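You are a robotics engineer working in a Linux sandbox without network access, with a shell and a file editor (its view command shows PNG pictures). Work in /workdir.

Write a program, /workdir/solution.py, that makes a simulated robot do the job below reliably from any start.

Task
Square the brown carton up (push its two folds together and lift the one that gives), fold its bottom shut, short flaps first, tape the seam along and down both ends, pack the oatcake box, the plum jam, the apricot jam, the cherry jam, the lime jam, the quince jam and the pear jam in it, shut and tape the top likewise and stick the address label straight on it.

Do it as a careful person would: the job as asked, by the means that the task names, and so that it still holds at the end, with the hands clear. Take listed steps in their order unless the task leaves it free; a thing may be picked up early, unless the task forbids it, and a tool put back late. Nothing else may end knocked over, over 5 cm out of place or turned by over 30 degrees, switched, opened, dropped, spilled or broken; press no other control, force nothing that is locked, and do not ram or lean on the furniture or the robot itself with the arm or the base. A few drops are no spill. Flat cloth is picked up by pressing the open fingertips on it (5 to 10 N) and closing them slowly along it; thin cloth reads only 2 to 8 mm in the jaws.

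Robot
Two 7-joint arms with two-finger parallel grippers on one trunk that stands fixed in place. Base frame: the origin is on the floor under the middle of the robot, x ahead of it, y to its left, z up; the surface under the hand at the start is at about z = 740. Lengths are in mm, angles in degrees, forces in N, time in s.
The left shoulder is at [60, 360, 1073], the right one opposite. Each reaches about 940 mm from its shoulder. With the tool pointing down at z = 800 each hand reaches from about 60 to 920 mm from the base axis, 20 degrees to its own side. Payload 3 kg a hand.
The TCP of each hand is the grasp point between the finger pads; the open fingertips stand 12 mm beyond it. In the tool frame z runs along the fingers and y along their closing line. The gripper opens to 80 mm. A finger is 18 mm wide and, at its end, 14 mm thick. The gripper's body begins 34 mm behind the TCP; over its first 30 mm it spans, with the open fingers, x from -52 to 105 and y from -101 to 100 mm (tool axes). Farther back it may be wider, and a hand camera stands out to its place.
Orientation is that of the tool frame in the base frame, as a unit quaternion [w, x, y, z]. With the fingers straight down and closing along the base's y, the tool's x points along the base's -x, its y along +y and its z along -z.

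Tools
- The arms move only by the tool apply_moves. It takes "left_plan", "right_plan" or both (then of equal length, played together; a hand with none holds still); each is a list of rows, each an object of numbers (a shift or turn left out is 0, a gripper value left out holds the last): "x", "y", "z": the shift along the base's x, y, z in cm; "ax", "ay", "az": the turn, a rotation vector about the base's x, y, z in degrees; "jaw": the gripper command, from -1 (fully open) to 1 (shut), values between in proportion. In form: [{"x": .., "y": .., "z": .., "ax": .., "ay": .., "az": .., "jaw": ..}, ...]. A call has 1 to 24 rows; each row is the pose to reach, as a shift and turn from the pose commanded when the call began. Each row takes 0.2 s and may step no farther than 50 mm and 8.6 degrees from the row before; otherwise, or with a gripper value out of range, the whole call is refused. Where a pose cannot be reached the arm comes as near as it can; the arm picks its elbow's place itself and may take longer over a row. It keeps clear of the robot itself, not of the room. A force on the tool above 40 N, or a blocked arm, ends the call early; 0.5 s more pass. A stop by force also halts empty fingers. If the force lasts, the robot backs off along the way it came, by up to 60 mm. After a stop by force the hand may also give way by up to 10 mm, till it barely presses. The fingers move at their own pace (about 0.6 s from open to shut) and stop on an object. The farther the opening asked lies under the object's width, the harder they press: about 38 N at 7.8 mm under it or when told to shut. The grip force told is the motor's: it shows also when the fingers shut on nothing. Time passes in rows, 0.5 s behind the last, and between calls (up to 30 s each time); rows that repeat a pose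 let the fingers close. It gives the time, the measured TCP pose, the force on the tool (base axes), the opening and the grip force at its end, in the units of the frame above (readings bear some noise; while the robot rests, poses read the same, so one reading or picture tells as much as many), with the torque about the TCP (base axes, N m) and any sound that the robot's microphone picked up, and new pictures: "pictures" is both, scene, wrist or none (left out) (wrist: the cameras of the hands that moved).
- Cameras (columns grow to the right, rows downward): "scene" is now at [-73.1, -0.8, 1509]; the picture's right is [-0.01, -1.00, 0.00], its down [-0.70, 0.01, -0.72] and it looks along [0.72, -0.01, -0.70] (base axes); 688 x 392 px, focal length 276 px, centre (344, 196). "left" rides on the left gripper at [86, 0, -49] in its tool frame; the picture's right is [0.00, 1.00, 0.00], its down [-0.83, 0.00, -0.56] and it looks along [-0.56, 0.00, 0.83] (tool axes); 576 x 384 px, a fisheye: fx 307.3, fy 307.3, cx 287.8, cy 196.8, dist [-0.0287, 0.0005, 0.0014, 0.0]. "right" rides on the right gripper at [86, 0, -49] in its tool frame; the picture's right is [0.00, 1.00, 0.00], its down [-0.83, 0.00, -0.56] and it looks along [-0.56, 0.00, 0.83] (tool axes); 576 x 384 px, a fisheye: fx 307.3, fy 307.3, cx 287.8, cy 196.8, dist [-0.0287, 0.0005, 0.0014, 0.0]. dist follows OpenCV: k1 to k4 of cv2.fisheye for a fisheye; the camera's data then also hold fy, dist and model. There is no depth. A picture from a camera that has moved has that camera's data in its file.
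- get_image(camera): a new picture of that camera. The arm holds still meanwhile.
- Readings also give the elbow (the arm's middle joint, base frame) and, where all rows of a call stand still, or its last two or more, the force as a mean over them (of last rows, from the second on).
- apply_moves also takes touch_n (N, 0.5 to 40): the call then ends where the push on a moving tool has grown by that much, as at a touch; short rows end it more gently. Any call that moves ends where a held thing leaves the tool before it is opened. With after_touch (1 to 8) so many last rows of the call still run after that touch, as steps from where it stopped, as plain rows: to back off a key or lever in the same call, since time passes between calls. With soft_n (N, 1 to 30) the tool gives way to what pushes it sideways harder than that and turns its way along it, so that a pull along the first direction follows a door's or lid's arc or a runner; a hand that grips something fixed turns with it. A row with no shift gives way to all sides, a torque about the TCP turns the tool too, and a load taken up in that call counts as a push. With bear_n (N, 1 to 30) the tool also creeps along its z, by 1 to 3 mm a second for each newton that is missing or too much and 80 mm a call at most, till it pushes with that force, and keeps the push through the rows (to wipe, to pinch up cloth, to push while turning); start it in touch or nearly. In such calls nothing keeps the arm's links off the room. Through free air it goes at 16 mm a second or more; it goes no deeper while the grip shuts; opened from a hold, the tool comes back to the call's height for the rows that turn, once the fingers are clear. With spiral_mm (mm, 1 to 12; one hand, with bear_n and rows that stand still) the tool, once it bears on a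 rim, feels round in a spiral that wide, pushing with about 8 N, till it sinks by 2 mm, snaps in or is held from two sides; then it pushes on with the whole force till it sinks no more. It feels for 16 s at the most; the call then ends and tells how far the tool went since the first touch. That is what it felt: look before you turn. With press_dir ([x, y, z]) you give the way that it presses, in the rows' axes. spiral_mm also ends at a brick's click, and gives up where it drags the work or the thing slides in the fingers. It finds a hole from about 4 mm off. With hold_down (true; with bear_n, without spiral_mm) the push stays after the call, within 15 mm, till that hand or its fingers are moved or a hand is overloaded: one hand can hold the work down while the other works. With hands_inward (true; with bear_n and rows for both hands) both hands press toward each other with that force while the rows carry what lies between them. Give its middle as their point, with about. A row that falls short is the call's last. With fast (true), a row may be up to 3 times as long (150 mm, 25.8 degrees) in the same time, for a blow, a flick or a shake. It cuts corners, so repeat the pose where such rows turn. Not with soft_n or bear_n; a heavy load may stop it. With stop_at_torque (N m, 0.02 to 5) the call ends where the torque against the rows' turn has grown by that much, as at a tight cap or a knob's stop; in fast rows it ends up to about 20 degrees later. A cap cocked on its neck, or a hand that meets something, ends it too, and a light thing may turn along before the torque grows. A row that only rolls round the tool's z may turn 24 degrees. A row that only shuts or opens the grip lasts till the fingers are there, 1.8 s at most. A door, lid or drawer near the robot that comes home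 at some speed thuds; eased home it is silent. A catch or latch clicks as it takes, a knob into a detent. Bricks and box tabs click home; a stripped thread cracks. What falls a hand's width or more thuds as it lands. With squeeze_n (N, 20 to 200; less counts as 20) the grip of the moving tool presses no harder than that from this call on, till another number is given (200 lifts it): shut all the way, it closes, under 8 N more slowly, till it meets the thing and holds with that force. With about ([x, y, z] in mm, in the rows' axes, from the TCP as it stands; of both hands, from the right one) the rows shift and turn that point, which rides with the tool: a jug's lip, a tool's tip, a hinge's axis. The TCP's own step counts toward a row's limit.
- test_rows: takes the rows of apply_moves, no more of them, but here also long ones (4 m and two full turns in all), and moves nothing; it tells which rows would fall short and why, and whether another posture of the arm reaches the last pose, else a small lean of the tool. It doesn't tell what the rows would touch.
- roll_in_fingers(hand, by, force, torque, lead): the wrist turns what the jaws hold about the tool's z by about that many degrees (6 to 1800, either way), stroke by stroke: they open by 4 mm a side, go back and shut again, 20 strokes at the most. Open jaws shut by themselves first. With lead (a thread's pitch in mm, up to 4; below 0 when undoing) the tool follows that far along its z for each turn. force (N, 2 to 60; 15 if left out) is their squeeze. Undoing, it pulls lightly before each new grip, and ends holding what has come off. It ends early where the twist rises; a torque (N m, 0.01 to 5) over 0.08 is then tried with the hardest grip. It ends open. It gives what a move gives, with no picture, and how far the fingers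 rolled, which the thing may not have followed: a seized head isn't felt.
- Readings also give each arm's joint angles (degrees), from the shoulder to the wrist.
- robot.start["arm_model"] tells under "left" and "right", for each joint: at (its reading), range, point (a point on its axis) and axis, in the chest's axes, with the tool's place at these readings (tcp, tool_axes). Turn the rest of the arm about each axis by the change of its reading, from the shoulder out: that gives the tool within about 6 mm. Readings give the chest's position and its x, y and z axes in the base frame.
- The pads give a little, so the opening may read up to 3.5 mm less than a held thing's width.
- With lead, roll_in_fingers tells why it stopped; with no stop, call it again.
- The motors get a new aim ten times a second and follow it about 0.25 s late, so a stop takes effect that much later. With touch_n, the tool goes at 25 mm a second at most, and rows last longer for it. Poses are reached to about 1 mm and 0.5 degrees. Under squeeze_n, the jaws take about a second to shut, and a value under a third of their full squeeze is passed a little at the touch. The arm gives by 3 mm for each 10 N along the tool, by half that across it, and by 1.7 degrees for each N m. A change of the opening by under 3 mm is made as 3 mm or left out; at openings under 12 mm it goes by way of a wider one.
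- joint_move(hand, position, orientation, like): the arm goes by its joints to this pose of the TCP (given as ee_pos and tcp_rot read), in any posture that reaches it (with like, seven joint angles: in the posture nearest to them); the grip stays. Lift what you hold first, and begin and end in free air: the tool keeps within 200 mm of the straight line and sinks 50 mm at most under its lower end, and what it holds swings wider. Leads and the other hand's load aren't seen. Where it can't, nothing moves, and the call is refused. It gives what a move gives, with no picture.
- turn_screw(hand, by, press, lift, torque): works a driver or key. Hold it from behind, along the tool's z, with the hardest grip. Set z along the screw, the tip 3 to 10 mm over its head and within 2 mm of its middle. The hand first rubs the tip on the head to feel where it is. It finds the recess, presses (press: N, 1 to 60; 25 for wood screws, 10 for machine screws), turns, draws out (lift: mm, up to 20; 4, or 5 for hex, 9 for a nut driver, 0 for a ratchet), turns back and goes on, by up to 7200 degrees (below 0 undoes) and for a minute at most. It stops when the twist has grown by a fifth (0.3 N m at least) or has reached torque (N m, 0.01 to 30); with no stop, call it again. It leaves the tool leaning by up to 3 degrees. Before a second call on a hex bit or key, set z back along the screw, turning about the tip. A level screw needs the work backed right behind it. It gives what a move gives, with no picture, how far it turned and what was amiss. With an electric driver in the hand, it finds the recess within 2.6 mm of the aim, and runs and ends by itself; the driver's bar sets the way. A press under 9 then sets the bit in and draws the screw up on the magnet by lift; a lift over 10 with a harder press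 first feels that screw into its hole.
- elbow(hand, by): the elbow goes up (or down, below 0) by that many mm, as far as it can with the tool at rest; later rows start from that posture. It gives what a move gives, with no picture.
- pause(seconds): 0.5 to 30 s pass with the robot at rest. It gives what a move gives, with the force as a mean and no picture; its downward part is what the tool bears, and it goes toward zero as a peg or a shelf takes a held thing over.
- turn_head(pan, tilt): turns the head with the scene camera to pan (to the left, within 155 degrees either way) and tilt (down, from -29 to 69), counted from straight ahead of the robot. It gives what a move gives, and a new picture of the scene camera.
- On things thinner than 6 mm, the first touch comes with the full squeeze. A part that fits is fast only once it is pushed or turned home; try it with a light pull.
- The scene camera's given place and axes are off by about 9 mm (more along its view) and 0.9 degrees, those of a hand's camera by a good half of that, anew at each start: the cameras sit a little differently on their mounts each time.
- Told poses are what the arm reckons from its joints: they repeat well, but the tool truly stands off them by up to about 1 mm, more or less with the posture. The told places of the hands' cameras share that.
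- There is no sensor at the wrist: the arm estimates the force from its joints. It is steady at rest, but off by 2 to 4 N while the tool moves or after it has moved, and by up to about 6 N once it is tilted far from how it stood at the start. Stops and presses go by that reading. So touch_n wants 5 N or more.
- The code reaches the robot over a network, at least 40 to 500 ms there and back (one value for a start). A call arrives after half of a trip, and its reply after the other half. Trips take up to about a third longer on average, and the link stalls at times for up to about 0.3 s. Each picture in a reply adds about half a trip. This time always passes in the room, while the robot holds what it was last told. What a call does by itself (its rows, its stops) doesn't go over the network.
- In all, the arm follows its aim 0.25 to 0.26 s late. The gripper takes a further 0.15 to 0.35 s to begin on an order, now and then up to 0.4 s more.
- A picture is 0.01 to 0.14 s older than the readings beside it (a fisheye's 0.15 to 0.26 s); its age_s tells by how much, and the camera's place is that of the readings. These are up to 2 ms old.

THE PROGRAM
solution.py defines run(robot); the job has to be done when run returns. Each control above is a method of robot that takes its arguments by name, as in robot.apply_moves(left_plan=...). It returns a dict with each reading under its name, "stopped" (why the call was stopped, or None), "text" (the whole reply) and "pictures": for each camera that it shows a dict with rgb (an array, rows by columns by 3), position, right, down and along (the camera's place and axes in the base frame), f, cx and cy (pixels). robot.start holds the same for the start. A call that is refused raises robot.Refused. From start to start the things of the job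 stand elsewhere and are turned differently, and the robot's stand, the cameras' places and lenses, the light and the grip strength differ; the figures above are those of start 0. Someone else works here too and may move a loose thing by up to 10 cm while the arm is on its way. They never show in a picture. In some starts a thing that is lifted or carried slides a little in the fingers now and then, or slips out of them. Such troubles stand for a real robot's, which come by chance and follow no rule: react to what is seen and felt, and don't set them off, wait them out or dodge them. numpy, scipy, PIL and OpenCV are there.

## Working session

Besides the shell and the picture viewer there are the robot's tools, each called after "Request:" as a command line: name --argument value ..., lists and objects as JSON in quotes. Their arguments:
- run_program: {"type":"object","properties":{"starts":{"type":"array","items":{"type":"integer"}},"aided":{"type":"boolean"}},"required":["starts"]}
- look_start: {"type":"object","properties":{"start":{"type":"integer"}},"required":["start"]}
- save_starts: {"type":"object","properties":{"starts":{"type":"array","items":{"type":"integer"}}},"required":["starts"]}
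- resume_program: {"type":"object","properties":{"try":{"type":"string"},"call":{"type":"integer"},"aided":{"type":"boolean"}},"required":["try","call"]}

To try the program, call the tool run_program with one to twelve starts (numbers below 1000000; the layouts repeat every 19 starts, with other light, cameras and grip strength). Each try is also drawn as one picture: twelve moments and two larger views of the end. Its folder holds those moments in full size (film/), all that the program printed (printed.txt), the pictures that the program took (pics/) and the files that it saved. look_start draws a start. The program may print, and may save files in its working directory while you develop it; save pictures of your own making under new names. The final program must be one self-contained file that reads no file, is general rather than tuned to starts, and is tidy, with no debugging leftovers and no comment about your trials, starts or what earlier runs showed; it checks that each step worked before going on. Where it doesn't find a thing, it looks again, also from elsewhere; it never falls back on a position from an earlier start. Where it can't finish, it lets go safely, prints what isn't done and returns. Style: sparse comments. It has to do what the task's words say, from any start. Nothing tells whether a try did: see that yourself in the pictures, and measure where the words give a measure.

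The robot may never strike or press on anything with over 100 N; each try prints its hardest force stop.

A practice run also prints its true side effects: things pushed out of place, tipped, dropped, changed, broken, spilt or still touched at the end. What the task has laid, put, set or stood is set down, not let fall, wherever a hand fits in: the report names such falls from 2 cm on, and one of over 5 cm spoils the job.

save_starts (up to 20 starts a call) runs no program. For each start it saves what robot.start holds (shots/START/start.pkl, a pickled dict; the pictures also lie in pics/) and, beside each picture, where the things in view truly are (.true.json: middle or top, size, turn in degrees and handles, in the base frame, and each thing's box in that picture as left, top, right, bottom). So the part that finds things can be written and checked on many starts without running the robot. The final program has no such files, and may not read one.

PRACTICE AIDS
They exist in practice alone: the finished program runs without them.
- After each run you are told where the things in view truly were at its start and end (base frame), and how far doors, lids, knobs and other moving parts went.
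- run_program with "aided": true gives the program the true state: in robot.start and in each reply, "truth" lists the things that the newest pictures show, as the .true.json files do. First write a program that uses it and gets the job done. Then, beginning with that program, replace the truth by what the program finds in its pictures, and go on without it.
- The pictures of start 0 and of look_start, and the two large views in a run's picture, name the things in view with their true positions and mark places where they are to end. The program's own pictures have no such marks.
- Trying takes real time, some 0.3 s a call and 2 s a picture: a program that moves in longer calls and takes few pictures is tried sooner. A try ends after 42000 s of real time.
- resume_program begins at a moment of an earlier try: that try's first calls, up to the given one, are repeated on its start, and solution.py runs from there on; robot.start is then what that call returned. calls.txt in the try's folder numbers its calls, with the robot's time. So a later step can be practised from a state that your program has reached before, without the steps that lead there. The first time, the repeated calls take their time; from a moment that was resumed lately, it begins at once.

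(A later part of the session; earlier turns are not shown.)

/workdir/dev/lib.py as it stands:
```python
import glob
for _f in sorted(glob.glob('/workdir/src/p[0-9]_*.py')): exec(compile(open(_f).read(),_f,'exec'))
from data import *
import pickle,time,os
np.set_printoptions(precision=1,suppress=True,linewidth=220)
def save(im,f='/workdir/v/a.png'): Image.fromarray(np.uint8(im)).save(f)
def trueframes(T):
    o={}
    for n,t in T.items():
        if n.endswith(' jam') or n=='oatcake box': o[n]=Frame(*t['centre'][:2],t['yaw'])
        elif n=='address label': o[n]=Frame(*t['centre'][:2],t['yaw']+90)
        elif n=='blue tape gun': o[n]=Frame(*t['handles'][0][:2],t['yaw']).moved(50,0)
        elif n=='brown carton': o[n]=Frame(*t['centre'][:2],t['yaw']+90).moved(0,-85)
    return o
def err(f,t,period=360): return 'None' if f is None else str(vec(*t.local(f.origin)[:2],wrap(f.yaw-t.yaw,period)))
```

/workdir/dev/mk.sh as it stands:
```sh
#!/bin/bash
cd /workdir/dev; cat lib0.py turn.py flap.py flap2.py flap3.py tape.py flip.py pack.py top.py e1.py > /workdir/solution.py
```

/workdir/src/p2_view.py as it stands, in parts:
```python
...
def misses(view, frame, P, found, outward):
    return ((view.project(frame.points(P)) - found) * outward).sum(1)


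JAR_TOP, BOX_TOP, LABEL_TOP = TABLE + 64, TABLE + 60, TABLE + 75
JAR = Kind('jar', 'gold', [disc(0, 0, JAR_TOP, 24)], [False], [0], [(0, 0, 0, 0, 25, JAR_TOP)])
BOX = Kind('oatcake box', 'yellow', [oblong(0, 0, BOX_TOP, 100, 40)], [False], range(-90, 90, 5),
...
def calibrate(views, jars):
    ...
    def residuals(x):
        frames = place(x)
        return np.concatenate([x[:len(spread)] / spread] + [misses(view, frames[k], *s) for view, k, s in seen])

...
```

View /workdir/v/a.png

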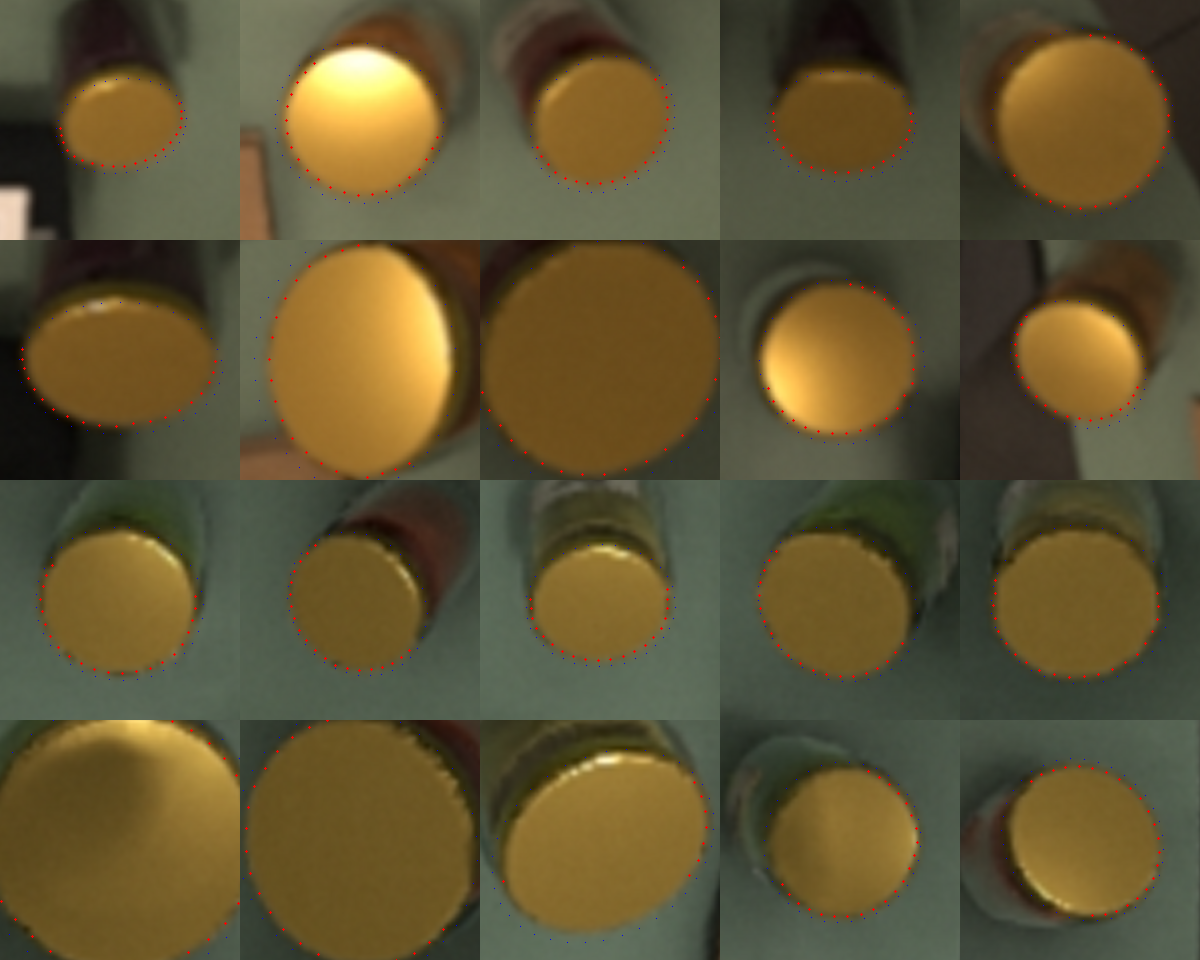

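```bash
cd /workdir/dev; sed -i 's/disc(0, 0, JAR_TOP, 24)/disc(0, 0, JAR_TOP, 22.1)/' ../src/p2_view.py; python3 - <<'E'
import re
s=open('/workdir/src/p2_view.py').read()
s=s.replace("[x[:len(spread)] / spread] + [misses(view, frames[k], *s) for view, k, s in seen]","[x[:len(spread)] / spread] + [misses(view, frames[k], *s) / 2 for view, k, s in seen]")
open('/workdir/src/p2_view.py','w').write(s)
E
sed -i '2,5d' t1.py; python3 t1.py | cut -c1-200
```

```text
065_start0 [1.0, 1.0, 0.97, 0.96, 0.93, 0.89, 0.59, 0.48]
[[1.41, -4.94, -4.26, 0.26, -0.08, 0.11], [-1.13, -2.93, 3.13, -0.37, 0.09, -0.02]] 0.9249789714813232
 table 523.3320031375041 -13.4437592954863 -0.6902770996093717 601.131070446361
  lime jam [-0.8 -0.3  0. ] [-2.  -0.7   [-0.8 -0.2   [-1.1 -0.4   [-0.6 -0.4   [-0.5 -0.1   [-1.3 -0.6  
  quince jam [-0.6 -0.   0. ] [-0.6 -0.2   [-0.5  0.    [-0.6  0.   
  cherry jam [0.1 1.  0. ] [-0.4  0.6   [0.  1.3  [0.5 0.7 
  pear jam [-1.2 -0.3  0. ] [-1.8 -0.7   [-1.3 -0.1   [-1.2 -0.3   [-0.9 -0.9   [-1.2 -0.5   [-0.7  0.3   [-0.4 -0.4  
  plum jam [-0.   0.2  0. ] [-0.4 -0.5   [-0.6 -0.6   [ 0.2 -0.4   [0.  0.5  [-0.   0.7   [0.2 1.2 
  apricot jam [-1.3  1.3  0. ] [-1.4  1.4   [-1.4  1.2   [-0.8  1.6   [-1.3  1.2   [-3.4  0.1   [-0.6  1.3   [-1.2 -2.2  
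  oatcake box 0.9 [-2.9  1.7 -2. ] [0.1 1.1 0. ] [-0.5  1.5 -0.3] [-1.   1.2  0. ] [0.4 1.3 0. ] [ 0.4  0.4 -0.1]
  address label 0.88 [ 0.  -1.5  0. ] [-0.7 -0.1 -0.3] [-1.2 -0.2 -0.2] [-1.1  0.1  0.2] [-1.1  0.1 -0.4] [-0.4 -0.7 -0.4] [-0.5 -0.  -0.2]
  blue tape gun 0.92 [3.  1.3 0. ] [0.3 0.4 0.4] [0.9 0.2 0.3] [0.5 0.2 0.5] [0.7 0.8 0.3] [0.7 0.3 0.6] [-0.6  0.2  0.4]
  brown carton 0.98 [-1.  -0.5  0. ] [-0.3 -1.8  0.6] [ 3.5 -2.1  0.2] [ 0.6 -0.3  1.1] [-4.4  1.5 -1.1] [  0.3 -10.6   0.3] [ 0.7 -4.4  1.1] [ 0.8 -0.8  1.4] [-3.5 -3.5 -0.7] [-1.  -3.6  0.7]
4.165730714797974
065_start11 [1.0, 0.95, 0.94, 0.91, 0.87, 0.82, 0.64, 0.58]
[[0.41, -1.79, -2.69, 0.13, 0.09, -0.31], [-3.98, -1.68, -4.59, 0.44, -0.1, -0.03]] 0.87542724609375
 table 580.0 84.99999999999997 -2.6645352591003757e-15 600.0
  plum jam [ 1.4 -0.1  0. ] [ 0.7 -0.1   [1.6 0.4  [ 1.5 -0.4   [ 1.8 -0.2   [1.  0.1  [1.6 0.9 
  quince jam [0.2 1.8 0. ] [0.3 1.7  [0.2 1.8  [0.2 1.9  [-0.   1.9   [1. 2.
  apricot jam [1.1 0.9 0. ] [0.6 0.6  [1. 1. [1.4 0.8  [1.2 0.8  [1.1 1.7 
  cherry jam [0.6 1.  0. ] [-0.   0.6   [0.5 0.9  [0.7 0.5  [0.9 1.6  [0.9 0.8  [0.6 1.3  [1.2 0.5 
  lime jam [-0.2  1.2  0. ] [-2.3  2.1   [-0.   1.3   [-0.3  1.1   [-0.2  1.2   [-0.1  0.8   [-0.5  1.3   [-0.3  1.9   [0.5 0.2 
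  pear jam [-0.5  0.5  0. ] [-2.2  4.    [-0.3  0.6   [-0.6  0.6   [-0.8  0.4   [-0.3  0.4   [-0.5  1.9   [-0.   0.4  
  oatcake box 0.89 [ 0.6  1.7 -1. ] [-0.   1.4 -0.4] [-0.6  0.5 -0.4] [-0.   1.3 -0.4] [-0.2  1.1 -0.7] [ 0.2  2.  -0.3] [ 0.6  2.2 -0.4]
  address label 0.91 [ 0.1  0.5 -1. ] [-0.5 -1.  -0.1] [-0.1 -0.9  0.1] [-0.6 -1.2 -0.4] [ 0.5 -1.1  0. ] [-0.9 -0.8 -0. ]
  blue tape gun 0.9 [ 5.9  4.9 -2. ] [1.3 2.  0.3] [2.5 0.8 0.2] [ 2.3 -0.1 -0.2] [ 7.1  1.  -0. ] [1.  2.6 0.3] [-0.   2.1  0.1]
  brown carton 0.93 [-1.7  2.3  1. ] [ 2.5 -0.1  0.7] [ 2.5 -0.8  0.9] [2.6 0.5 0.9] [  2.1 -13.    0.7] [ 1.5 -6.8  0.3] [6.4 0.1 1. ] [6.5 3.3 0. ] [2.5 4.6 0.7] [-8.7 -2.9  0.4]
3.844630241394043
065_start13 [1.0, 0.98, 0.85, 0.65, 0.64, 0.56, 0.45, 0.42]
[[7.09, 9.11, -1.62, 0.28, 0.09, -0.03], [0.39, -0.18, 5.74, -0.11, 0.05, 0.01]] 0.9075467586517334
 table 530.0 82.49999999999994 1.2434497875801753e-14 597.5
  quince jam [0.9 1.1 0. ] [0.7 5.5  [0.8 1.6  [0.8 1.2  [0.9 1.   [1.3 0.9  [0.5 0.9 
  lime jam [0.7 0.8 0. ] [1.1 2.   [0.6 0.9  [0.6 0.7  [0.9 1.   [0.8 0.5  [-0.6  1.1   [0.9 0.2 
  pear jam [0.1 0.9 0. ] [0.7 0.9  [-0.7  1.7   [-0.6  0.9   [-0.2  1.    [0.3 0.9  [0.3 0.9  [0.  0.7  [-0.1  0.8  
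  cherry jam [ 0.3 -0.2  0. ] [ 0.3 -0.1   [ 0.3 -0.4   [ 0.2 -0.9  
  apricot jam [ 0.8 -0.4  0. ] [ 1.6 -0.1   [ 1.  -0.3   [ 0.8 -0.4   [ 0.5 -0.4   [1.8 0.4 
  plum jam [0.9 0.6 0. ] [1.2 0.4  [0.7 0.4  [0.7 0.9  [0.3 1.2  [1.3 0.5  [ 1.3 -1.3   [1.8 0.9  [0.  0.6 
  oatcake box 0.89 [-1.  -1.5  5. ] [ 1.3 -0.5  0.3] [ 1.5 -0.6  0.3] [ 1.5 -1.3 -0.2] [ 0.8 -0.3  0.2] [ 1.7 -0.6  0.5]
  address label 0.85 [ 2.3 -2.2 -2. ] [ 0.5 -0.4 -0.7] [ 1.9 -0.  -0.6] [ 0.4  0.2 -0.7] [ 0.5  0.3 -0.7] [ 0.6 -0.4 -0.6] [ 0.1 -0.8 -0.7]
  blue tape gun 0.9 [ 5.1  3.2 -3. ] [2.  1.7 0.3] [2.3 1.8 0.1] [1.8 1.4 0.2] [2.7 1.9 0.1] [2.1 1.6 0.4] [1.8 1.5 0.3]
  brown carton 0.97 [-1.   3.4  1. ] [ 2.8 -0.4  0.7] [-0.7 -4.1 -0.6] [ 2.3 -0.9  0.7] [-1.3 36.7 -0.5] [-6.  -3.9  0.4] [4.9 0.8 1. ] [-2.7  2.7 -0.2] [6.4 3.1 2.6] [ 2.9 -4.1  0.6]
4.037845849990845
```

```bash
cd /workdir; ls; ls src dev; cat src/mk.sh; cat src/p1_core.py
```

```text
__pycache__
dev
pics
runs
shots
solution.py
src
start0
v
dev:
cam.py
data.py
e1.py
flap.py
flap2.py
flap3.py
flip.py
kin.py
last.sh
lay.py
lib.py
lib0.py
mk.sh
pack.py
sheet.py
swivel.py
t1.py
t2.py
tape.py
top.py
turn.py

src:
dbg.py
mk.sh
p1_core.py
p2_view.py
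x_survey.py
#!/bin/bash
cd /workdir/src; cat p[0-9]_*.py "$@" > /workdir/solution.py; python3 -m py_compile /workdir/solution.py
"""Squares a flat carton, shuts and tapes its bottom, packs it, shuts and tapes its top, labels it."""
import cv2
import numpy as np
from scipy.optimize import least_squares
from scipy.spatial.transform import Rotation

LEFT, RIGHT = 'left', 'right'
SIDES = {LEFT: 1, RIGHT: -1}
TABLE = 740.0


class Trouble(Exception):
    """A step did not work."""


# ---------------------------------------------------------------- geometry

def vec(*values):
    return np.array(values, float)


def norm(v):
    return float(np.linalg.norm(v))


def unit(v):
    return np.asarray(v, float) / norm(v)


def cos(degrees):
    return np.cos(np.radians(degrees))


def sin(degrees):
    return np.sin(np.radians(degrees))


def bearing(v):
    return float(np.degrees(np.arctan2(v[1], v[0])))


def wrap(angle, period=360, about=0):
    return (angle - about + period / 2) % period - period / 2 + about


def turn(rotvec):
    return Rotation.from_rotvec(np.radians(rotvec)).as_matrix()


def rotvec(R):
    return np.degrees(Rotation.from_matrix(R).as_rotvec())


def Rx(angle):
    return turn(vec(angle, 0, 0))


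def Ry(angle):
    return turn(vec(0, angle, 0))


def Rz(angle):
    return turn(vec(0, 0, angle))


def tool(z, x):
    """The orientation with the fingers along z and the hand's camera on the side of x."""
    z = unit(z)
    x = unit(vec(*x) - z * (z @ x))
    return np.c_[x, np.cross(z, x), z]


DOWN = tool((0, 0, -1), (-1, 0, 0))
UP = vec(0, 0, 1)


class Frame:
    """A place and a turn on the table; heights stay those of the base frame."""

    def __init__(self, x, y, yaw):
        self.x, self.y, self.yaw = float(x), float(y), float(yaw)
        self.origin, self.R = vec(x, y, 0), Rz(yaw)

    def at(self, *p):
        return self.origin + self.R @ vec(*p)

    def points(self, P):
        return self.origin + P @ self.R.T

    def local(self, P):
        return (P - self.origin) @ self.R

    def pose(self, p, R, *more):
        return (self.at(*p), self.R @ R, *more)

    def moved(self, x, y, yaw=0):
        return Frame(*self.at(x, y, 0)[:2], self.yaw + yaw)

    def distance(self, other):
        return norm(self.origin - other.origin)


BASE = Frame(0, 0, 0)


# ---------------------------------------------------------------- arms

class Arm:
    """Kinematics of one arm, for many postures at once."""

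    def __init__(self, model, chest):
        self.zero = vec(*model['at'])
        self.low, self.high = np.array(model['range']).T
        self.points = np.array(model['point']) + chest
        self.axes = np.array([unit(a) for a in model['axis']])
        self.tcp = vec(*model['tcp']) + chest
        self.R = Rotation.from_matrix(np.array(model['tool_axes']).T).as_matrix()

    def forward(self, q):
        R, t = np.tile(np.eye(3), (len(q), 1, 1)), np.zeros((len(q), 3))
        points, axes = [], []
        for point, axis, angle in zip(self.points, self.axes, (q - self.zero).T):
            points.append(R @ point + t)
            axes.append(R @ axis)
            R = R @ turn(angle[:, None] * axis)
            t = points[-1] - R @ point
        return R @ self.tcp + t, R @ self.R, np.stack(points, 1), np.stack(axes, 1)

    def follow(self, q, p, R, rounds=3):
        """Goes to the poses by the least joint motion, as the robot does. Gives joints and miss."""
        for i in range(rounds + 1):
            tcp, now, points, axes = self.forward(q)
            error = np.c_[p - tcp, np.radians(rotvec(R @ now.transpose(0, 2, 1))) * 300]
            if i == rounds:
                return q, np.linalg.norm(error, axis=1)
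            Jt = np.radians(np.concatenate([np.cross(axes, tcp[:, None] - points), axes * 300], 2))
            step = (Jt @ np.linalg.solve(Jt.transpose(0, 2, 1) @ Jt + .02 * np.eye(6), error[..., None]))[..., 0]
            step *= np.minimum(1, 15 / (abs(step).max(1, keepdims=True) + 1e-9))
            q = np.clip(q + step, self.low, self.high)

    def slack(self, q):
        """Degrees to the nearest joint limit; a stretched elbow counts as one."""
        return np.minimum(np.minimum(q - self.low, self.high - q).min(1), q[:, 3] - 32)

    def links(self, q):
        """Balls round elbow and wrist: their middles and radii."""
        _, _, P, X = self.forward(q)
        bend = P[:, 4] + 384 * X[:, 4] * np.sign(((P[:, 3] - P[:, 4]) * X[:, 4]).sum(1))[:, None]
        return (np.stack([P[:, 2], bend, P[:, 3] + 60 * X[:, 3], P[:, 3] - 60 * X[:, 3],
                          P[:, 4] + 65 * X[:, 5], P[:, 4] - 65 * X[:, 5], P[:, 6]], 1),
                vec(72, 72, 62, 62, 58, 58, 60))


YAW_MIDDLE = {LEFT: -53, RIGHT: 57}


def lean_and_yaw(hand, R):
    axis = np.cross(-UP, R[:, 2])
    lean = axis / max(norm(axis), 1e-9) * np.degrees(np.arctan2(norm(axis), -R[2, 2]))
    return vec(*lean[:2], wrap(bearing(-(turn(-lean) @ R)[:, 0]), about=YAW_MIDDLE[hand]))


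def swing(hand, start, end, count):
    """Poses from start to end that turn the wrist the way its last joint can go."""
    share = np.arange(1, count + 1)[:, None] / count
    a, b = lean_and_yaw(hand, start[1]), lean_and_yaw(hand, end[1])
    v = a + (b - a) * share
    return list(zip(start[0] + (end[0] - start[0]) * share, turn(v * (1, 1, 0)) @ turn(v * UP) @ DOWN))


class Bot:
    """Moves the hands through waypoints (position, orientation[, opening])."""

    def __init__(self, robot):
        self.robot, self.state = robot, robot.start
        chest = vec(*robot.start['chest position'])
        self.arms = {h: Arm(robot.start['arm_model'][h], chest) for h in SIDES}
        self.aim = {h: self.pose(h) for h in SIDES}
        self.opening = {h: self.width(h) for h in SIDES}

    def pose(self, hand):
        w, x, y, z = self.state[hand + '_tcp_rot']
        return vec(*self.state[hand + '_ee_pos']), Rotation.from_quat([x, y, z, w]).as_matrix()

    def joints(self, hand):
        return vec(*self.state[hand + '_joint angles'])

    def force(self, hand):
        return vec(*self.state[hand + '_contact_force'])

    def torque(self, hand):
        return vec(*self.state[hand + '_wrist_torque'])

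    def width(self, hand):
        return self.state[hand + '_gripper_width']

    def rows(self, plans, step, degrees):
        last = {h: (*self.aim[h], self.opening[h]) for h in plans}
        rows = []
        for stops in zip(*plans.values()):
            goal = {h: (*w, last[h][2])[:3] for h, w in zip(plans, stops)}
            spin = {h: rotvec(goal[h][1] @ last[h][1].T) for h in plans}
            count = int(np.ceil(max(max(norm(goal[h][0] - last[h][0]) / step, norm(spin[h]) / degrees, 1)
                                    for h in plans)))
            for share in np.arange(1, count + 1) / count:
                rows.append({h: (last[h][0] + (goal[h][0] - last[h][0]) * share,
                                 turn(spin[h] * share) @ last[h][1], goal[h][2]) for h in plans})
            last = goal
        return rows

    def play(self, plans, frame=BASE, step=40, degrees=7, rest=0, **options):
        """Plays a list of waypoints for each hand, together, and rests some rows at the end."""
        plans = {h: [frame.pose(*w) for w in plan] for h, plan in plans.items()}
        rows = self.rows(plans, step, degrees)
        rows += rows[-1:] * rest
        for part in np.array_split(np.arange(len(rows)), -(-len(rows) // 24)):
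            self.send([rows[i] for i in part], options)

    def send(self, rows, options):
        call = {}
        for h in rows[0]:
            p0, R0 = self.aim[h]
            call[h + '_plan'] = [
                dict(zip(('x', 'y', 'z', 'ax', 'ay', 'az', 'jaw'),
                         map(float, (*(p - p0) / 10, *rotvec(R @ R0.T), np.clip(1 - w / 40, -1, 1)))))
                for p, R, w in (row[h] for row in rows)]
        self.state = self.robot.apply_moves(**call, **options)
        short = 'out of reach' in self.state['text']
        for h, (p, R, w) in rows[-1].items():
            self.aim[h] = self.pose(h) if self.state['stopped'] or short else (p, R)
            self.opening[h] = w
        if self.state['stopped']:
            raise Trouble(f"a move was stopped: {self.state['stopped']}")
        if short and max(norm(self.pose(h)[0] - w[0]) for h, w in rows[-1].items()) > 8:
            raise Trouble('a pose is out of reach')

    def go(self, hand, p, R=None, opening=None, **options):
        R = self.aim[hand][1] if R is None else R
        self.play({hand: [(p, R) if opening is None else (p, R, opening)]}, **options)

    def shift(self, shifts, frame=BASE, **options):
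        """Moves hands by one or more offsets from where they are aimed."""
        self.play({h: [(self.aim[h][0] + frame.R @ d, self.aim[h][1]) for d in np.atleast_2d(ds)]
                   for h, ds in shifts.items()}, **options)

    def grip(self, hand, opening, **options):
        self.go(hand, self.aim[hand][0], opening=opening, rest=1, **options)

    def fly(self, goals, frame=BASE, **options):
        """Goes through free air to one waypoint for each hand."""
        goals = {h: frame.pose(*w) for h, w in goals.items()}
        count = int(np.ceil(max(
            max(norm(w[0] - self.aim[h][0]) / 42, norm(lean_and_yaw(h, w[1]) - lean_and_yaw(h, self.aim[h][1])) / 6.5, 1)
            for h, w in goals.items())))
        self.play({h: [(*pose, *w[2:]) for pose in swing(h, self.aim[h], w, count)] for h, w in goals.items()},
                  step=46, degrees=8, **options)

    def reposture(self, hand, p, R, like):
        x, y, z, w = Rotation.from_matrix(R).as_quat()
        self.state = self.robot.joint_move(hand=hand, position=[float(v) for v in p], like=[float(v) for v in like],
                                           orientation=[float(v) for v in (w, x, y, z)])
        self.aim[hand] = self.pose(hand)
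        if self.state['stopped']:
            raise Trouble(f"a move was stopped: {self.state['stopped']}")

    def press(self, hand, way, newtons, tare, stiffness=3.0, reach=8):
        """Creeps along a way till the hand pushes with this force. Gives the force reached."""
        gone = 0
        for _ in range(6):
            push = (tare - self.force(hand)) @ way
            step = np.clip((newtons - push) / stiffness, max(-3, -reach - gone), min(3, reach - gone))
            if abs(newtons - push) < max(2, newtons / 6) or abs(step) < .2:
                break
            self.shift({hand: way * step}, rest=2)
            gone += step
        return (tare - self.force(hand)) @ way
```

```bash
cd /workdir; cat src/p2_view.py; cat src/dbg.py; cat src/x_survey.py
```

```text
# ---------------------------------------------------------------- cameras

def ramp(value, zero, one):
    return np.clip((value - zero) / (one - zero), 0, 1)


def log_colours(rgb):
    """Redness and blueness against green, and brightness."""
    r, g, b = np.log(cv2.GaussianBlur(rgb, (0, 0), .7) + 3).transpose(2, 0, 1)
    return np.dstack([r - g, b - g, g])


def table_colour(picture):
    """The largest greenish surface in a picture; all colours are judged against it."""
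    colours = log_colours(cv2.blur(np.asarray(picture['rgb'], np.float32), (5, 5))).reshape(-1, 3)
    colours = colours[colours[:, 2] > 3.8]
    green = np.median(colours[colours[:, 0] < np.percentile(colours[:, 0], 8)], 0)
    for _ in range(4):
        green = np.median(colours[(abs(colours - green)[:, :2] < .05).all(1)], 0)
    return green


COLOURS = {
    'green': lambda r, b, light: ramp(abs(r), .11, .06) * ramp(b, .12, .06) * ramp(light, -1.5, -1.2),
    'gold': lambda r, b, light: np.maximum(ramp(r, .14, .26) * ramp(b, -.3, -.42) * ramp(b, -1.05, -.9),
                                           ramp(light, .45, .6) * ramp(b - r, -.08, -.2)),
    'yellow': lambda r, b, light: ramp(r, .1, .22) * ramp(b, -.75, -.98),
    'brown': lambda r, b, light: ramp(r - b / 2, .2, .36) * ramp(b, -.95, -.75),
    'blue': lambda r, b, light: ramp(b - r / 2, .22, .42),
    'white': lambda r, b, light: ramp(light, -.05, .25) * ramp(b, -.02, .05) * ramp(r, .03, .1),
}


class View:
    """A picture with its camera; mount is the camera's true shift and turn from its told place."""

    def __init__(self, picture, green, mount):
        self.rgb = np.asarray(picture['rgb'], np.float32)
        self.colours = (log_colours(self.rgb) - green).astype(np.float32)
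        self.fields = {}
        self.focal = vec(picture['f'], picture.get('fy', picture['f']))
        self.centre = vec(picture['cx'], picture['cy'])
        self.dist = picture['dist'] if picture.get('model') == 'fisheye' else None
        self.told = vec(*picture['position']), Rotation.from_matrix(
            np.c_[picture['right'], picture['down'], picture['along']]).as_matrix()
        self.seat(mount)
        self.clear = np.ones(self.rgb.shape[:2], np.float32)
        if self.dist is not None:
            v, u = np.indices(self.clear.shape)
            off = abs(u - self.centre[0])
            self.clear[(v > self.centre[1] + 58) & (off > 75) | (np.hypot(off, v - self.centre[1]) > 310)] = 0

    def seat(self, mount):
        self.position = self.told[0] + self.told[1] @ mount[:3]
        self.axes = self.told[1] @ turn(mount[3:])

    def bend(self, t):
        return 1 + sum(k * t ** (2 * i + 2) for i, k in enumerate(self.dist))

    def project(self, P):
        Q = (P - self.position) @ self.axes
        if self.dist is None:
            return self.centre + self.focal * Q[..., :2] / np.maximum(Q[..., 2:], 1e-6)
        r = np.hypot(Q[..., :1], Q[..., 1:2]) + 1e-9
        t = np.arctan2(r, Q[..., 2:])
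        return self.centre + self.focal * Q[..., :2] * t * self.bend(np.minimum(t, 1.4)) / r

    def field(self, colour):
        if colour not in self.fields:
            self.fields[colour] = COLOURS[colour](*self.colours.transpose(2, 0, 1)).astype(np.float32)
        return self.fields[colour]

    def edges(self, pixels, outward, colour, reach):
        """Where a colour ends along these lines in the picture, and how clearly."""
        steps = np.arange(-reach - 4, reach + 4.1, .5)
        lines = pixels[:, None] + outward[:, None] * steps[:, None]
        profile = sample(self.field(colour), lines)
        drop = cv2.filter2D(profile, -1, vec(*[1] * 6, 0, 0, 0, *[-1] * 6)[None] / 6) - abs(steps) / reach / 12
        drop[:, abs(steps) > reach] = -1
        rough = drop.argmax(1)
        rows = np.arange(len(pixels))
        change = np.linalg.norm(np.gradient(cv2.blur(sample(self.rgb, lines), (3, 1)), axis=1), axis=2)
        weights = change ** 3 * np.exp(-((steps - steps[rough, None]) / 2) ** 2) + 1e-9
        found = pixels + outward * ((weights @ steps) / weights.sum(1))[:, None]
        return found, drop[rows, rough] * sample(self.clear, found[None])[0]


def sample(image, pixels):
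    pixels = pixels.astype(np.float32)
    return cv2.remap(image, pixels[..., 0], pixels[..., 1], cv2.INTER_LINEAR)


def overhead(views, colour, frame, xs, ys, z):
    """A map of one colour at one height, the mean of all views, and where it is seen at all."""
    P = frame.points(np.dstack([*np.meshgrid(xs, ys), np.full((len(ys), len(xs)), z)]))
    total, seen = 0, 0
    for view in views:
        pixels, rays = view.project(P), view.position - P
        weight = sample(view.clear, pixels) * ramp(rays[..., 2] / np.linalg.norm(rays, axis=2), .3, .9) ** 2
        total, seen = total + weight * sample(view.field(colour), pixels), seen + weight
    return (total / np.maximum(seen, 1e-3)).astype(np.float32), seen > 1e-3


def normals(view, P, along, out):
    """The picture's unit directions across an edge, pointing to the side of out."""
    pixels = view.project(P)
    across = (view.project(P + along) - pixels) @ np.array([[0, 1], [-1, 0]])
    across *= np.sign(((view.project(P + out) - pixels) * across).sum(1, keepdims=True))
    return pixels, across / (np.linalg.norm(across, axis=1, keepdims=True) + 1e-9)


# ---------------------------------------------------------------- things on the table

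def disc(x, y, z, radius):
    N = np.array([vec(cos(a), sin(a), 0) for a in range(0, 360, 10)])
    return vec(x, y, z) + radius * N, N


def oblong(x, y, z, length, width, trim=5):
    P, N = [], []
    for angle, half, side in ((0, length, width), (90, width, length), (180, length, width), (270, width, length)):
        for t in np.linspace(trim - side / 2, side / 2 - trim, max(3, min(24, int(side / 5)))):
            P.append(vec(x, y, z) + Rz(angle) @ vec(half / 2, t, 0))
            N.append(Rz(angle)[:, 0])
    return np.array(P), np.array(N)


class Kind:
    """How a thing looks from above (rims of one colour) and the room it takes.

    A rim that is not flat counts only where it faces away from the camera.
    A block is (x, y, half length, half width, corner radius, top)."""

    def __init__(self, name, colour, rims, flat, yaws, blocks):
        self.name, self.colour, self.rims, self.yaws, self.blocks = name, colour, rims, yaws, blocks
        self.P, self.N = (np.concatenate(parts) for parts in zip(*rims))
        self.flat = np.concatenate([np.full(len(rim[0]), f) for rim, f in zip(rims, flat)])
        self.top = self.P[:, 2].mean()

    def stencil(self, yaw, cell):
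        half = int(np.linalg.norm(self.P[:, :2], axis=1).max() / cell) + 6
        mask = np.zeros((2 * half + 1,) * 2, np.uint8)
        for P, _ in self.rims:
            cv2.fillPoly(mask, [np.int32(((P @ Rz(yaw).T)[:, :2] / cell + half) * 16)], 1, shift=4)
        inner = cv2.erode(mask, np.ones((3, 3)))
        ring = cv2.dilate(mask, np.ones((9, 9))) - cv2.dilate(mask, np.ones((3, 3)))
        return (inner / inner.sum() - ring / ring.sum()).astype(np.float32)

    def search(self, views, frame, length, width, count=1, cell=3):
        """The best places for it in an oblong round a frame, as (score, frame)."""
        xs, ys = np.arange(-length / 2, length / 2, cell), np.arange(-width / 2, width / 2, cell)
        plan, _ = overhead(views, self.colour, frame, xs, ys, self.top)
        scores = np.array([cv2.filter2D(plan, -1, self.stencil(yaw, cell), borderType=cv2.BORDER_CONSTANT)
                           for yaw in self.yaws])
        found = []
        for _ in range(count):
            k, j, i = np.unravel_index(scores.argmax(), scores.shape)
            found.append((float(scores[k, j, i]), frame.moved(xs[i], ys[j], self.yaws[k])))
            scores[:, np.hypot(*np.meshgrid(xs - xs[i], ys - ys[j])) < 42] = -1
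        return found

    def sightings(self, view, frame, reach):
        """Rim points with the pixels where they are seen, and how many were looked for."""
        P, N = frame.points(self.P), self.N @ frame.R.T
        pixels, outward = normals(view, P, np.cross(UP, N), N)
        rays = P - view.position
        rays /= np.linalg.norm(rays, axis=1, keepdims=True)
        due = (self.flat | ((rays * N).sum(1) > -.05)) & (rays[:, 2] < -.45) & (sample(view.clear, pixels[None])[0] > .9)
        found, strength = view.edges(pixels, outward, self.colour, reach)
        good = due & (strength > .4)
        return (self.P[good], found[good], outward[good]), int(due.sum())

    def fit(self, views, frame, reaches=(8, 4, 3)):
        """Moves a frame onto the rims in the pictures. Gives it, or None where they don't match."""
        for reach in reaches:
            seen, due = zip(*(self.sightings(view, frame, reach) for view in views))
            if sum(len(s[0]) for s in seen) < 8:
                return None
            result = least_squares(
                lambda x: np.concatenate([misses(view, frame.moved(*x), *s) for view, s in zip(views, seen)]),
                np.zeros(3 if len(self.yaws) > 1 else 2), loss='cauchy', f_scale=reach / 4)
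            frame = frame.moved(*result.x)
        return frame if (abs(result.fun) < 1.8).sum() > .5 * sum(due) else None


def misses(view, frame, P, found, outward):
    return ((view.project(frame.points(P)) - found) * outward).sum(1)


JAR_TOP, BOX_TOP, LABEL_TOP = TABLE + 64, TABLE + 60, TABLE + 75
JAR = Kind('jar', 'gold', [disc(0, 0, JAR_TOP, 22.1)], [False], [0], [(0, 0, 0, 0, 25, JAR_TOP)])
BOX = Kind('oatcake box', 'yellow', [oblong(0, 0, BOX_TOP, 100, 40)], [False], range(-90, 90, 5),
           [(0, 0, 50, 20, 0, BOX_TOP)])
LABEL = Kind('label', 'white', [oblong(0, 0, LABEL_TOP, 114, 76)], [True], range(-90, 90, 5),
             [(26, 0, 59, 60, 0, LABEL_TOP)])
GUN = Kind('tape gun', 'blue', [oblong(-46, 0, TABLE + 43, 128, 21, 8), disc(79, 26, TABLE + 54, 37)], [False, True],
           range(-180, 180, 5),
           [(-46, 0, 64, 11, 0, TABLE + 45), (79, 26, 0, 0, 55, TABLE + 58), (155, -25, 30, 10, 12, TABLE + 55)])
FLAT = Kind('flat carton', 'brown', [oblong(0, 0, TABLE + 9, 268, 410)], [False], range(-60, 60, 2),
            [(0, 0, 136, 205, 0, TABLE + 14)])


class Thing:
    def __init__(self, kind, frame):
        self.kind, self.frame = kind, frame


def find_table(views):
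    """The frame at the middle of the table's near edge, with x into the table, and its half width."""
    xs, ys = np.arange(-200, 1500, 5), np.arange(-1300, 1300, 5)
    plan, _ = overhead(views, 'green', BASE, xs, ys, TABLE)
    mask = cv2.morphologyEx(np.uint8(cv2.blur(plan, (3, 3)) > .5), cv2.MORPH_OPEN, np.ones((7, 7)))
    _, parts, stats, _ = cv2.connectedComponentsWithStats(mask)
    j, i = np.nonzero((stats[:, cv2.CC_STAT_AREA] > 1500)[parts] & (mask > 0))
    if not len(i):
        raise Trouble('no table in sight')
    P = np.c_[xs[i], ys[j], 0 * i]
    rect = cv2.minAreaRect(np.float32(P[:, :2]))
    frame = Frame(0, 0, wrap(rect[2], 90, about=bearing(rect[0])))
    low, high = frame.local(P).min(0), frame.local(P).max(0)
    return frame.moved(low[0], (low[1] + high[1]) / 2), (high[1] - low[1]) / 2


def calibrate(views, jars):
    """Finds how each hand's camera sits on its mount from the jars' lids, seen from all sides."""
    hands = list(views)
    spread = np.tile(vec(4, 4, 4, .4, .4, .4), len(hands))
    x = np.r_[0 * spread, np.ravel([(f.x, f.y) for f in jars])]

    def place(x):
        for hand, mount in zip(hands, x[:len(spread)].reshape(-1, 6)):
            for view in views[hand]:
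                view.seat(mount)
        return [Frame(*xy, 0) for xy in x[len(spread):].reshape(-1, 2)]

    def residuals(x):
        frames = place(x)
        return np.concatenate([x[:len(spread)] / spread] + [misses(view, frames[k], *s) / 2 for view, k, s in seen])

    seen = []
    for view in sum(views.values(), []):
        for k, rough in enumerate(jars):
            score, frame = JAR.search([view], rough, 96, 96)[0]
            frame = JAR.fit([view], frame) if score > .5 and frame.distance(rough) < 22 else None
            if frame is not None:
                seen.append((view, k, JAR.sightings(view, frame, 3)[0]))
    for scale in (5, .7):
        x = least_squares(residuals, x, loss='cauchy', f_scale=scale, x_scale='jac').x
    place(x)
    return dict(zip(hands, x[:len(spread)].reshape(-1, 6)))


# ---- development only
import json, sys, time
np.set_printoptions(precision=1,suppress=True,linewidth=220)
class Spy:
    def __init__(s,r): s.r=r; s.start=r.start; s.Refused=r.Refused; s.n=0; s.tag=''; s.truth=None; s.log=open('log.jsonl','w')
    def __getattr__(s,name):
        f=getattr(s.r,name)
        def call(**k):
            out=f(**k); s.n+=1
            rec={a:v for a,v in out.items() if a not in('pictures','text')}; rec.update(n=s.n,call=name,tag=s.tag)
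            note=' / '.join(l for l in out['text'].split('\n') if l.strip() and not l.startswith(('time_s','left_','right_','chest','head','truth','stops so far','picture')) and 'joints allow' not in l)
            rec['note']=note
            if name=='get_image':
                s.truth=out.get('truth'); p=out['pictures'][k['camera']]
                rec['camera']=k['camera']; rec['pic']={a:v for a,v in p.items() if a!='rgb'}
                rec['file']=f"p{s.n:03d}_{k['camera']}.png"; cv2.imwrite(rec['file'],np.asarray(p['rgb'])[...,::-1])
            elif note: print('   note',s.n,note[:260])
            s.log.write(json.dumps(rec,default=lambda a:np.asarray(a).tolist())+'\n'); s.log.flush()
            return out
        return call
def run(robot):
    r=Spy(robot); b=Bot(r)
    y0=(b.pose(LEFT)[0][1]+b.pose(RIGHT)[0][1])/2
    k=[t for t in robot.start['truth'] if t['name']=='brown carton inside']
    T=Frame(530,max(0,min(100,k[0]['top'][1]-70)) if k else 50,0)
    def look(W):
        b.fly(W,T,rest=2)
        for h in W: r.get_image(camera=h)
        print([b.joints(h).round() for h in W])
    for x,y,z,yaw,pitch in ((20,300,1080,0,0),(130,220,1040,55,8),(100,370,940,0,8),(170,340,1080,-90,12),(240,330,1020,-170,8)):
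        look({h:(vec(x,s*y,z),Rz(s*yaw)@Ry(pitch)@DOWN) for h,s in SIDES.items()})
    look({h:(vec(150,s*220,1100),Rz(-s*90)@Ry(0)@DOWN) for h,s in SIDES.items()})
    look({h:(vec(230,s*330,930),DOWN) for h,s in SIDES.items()})
```

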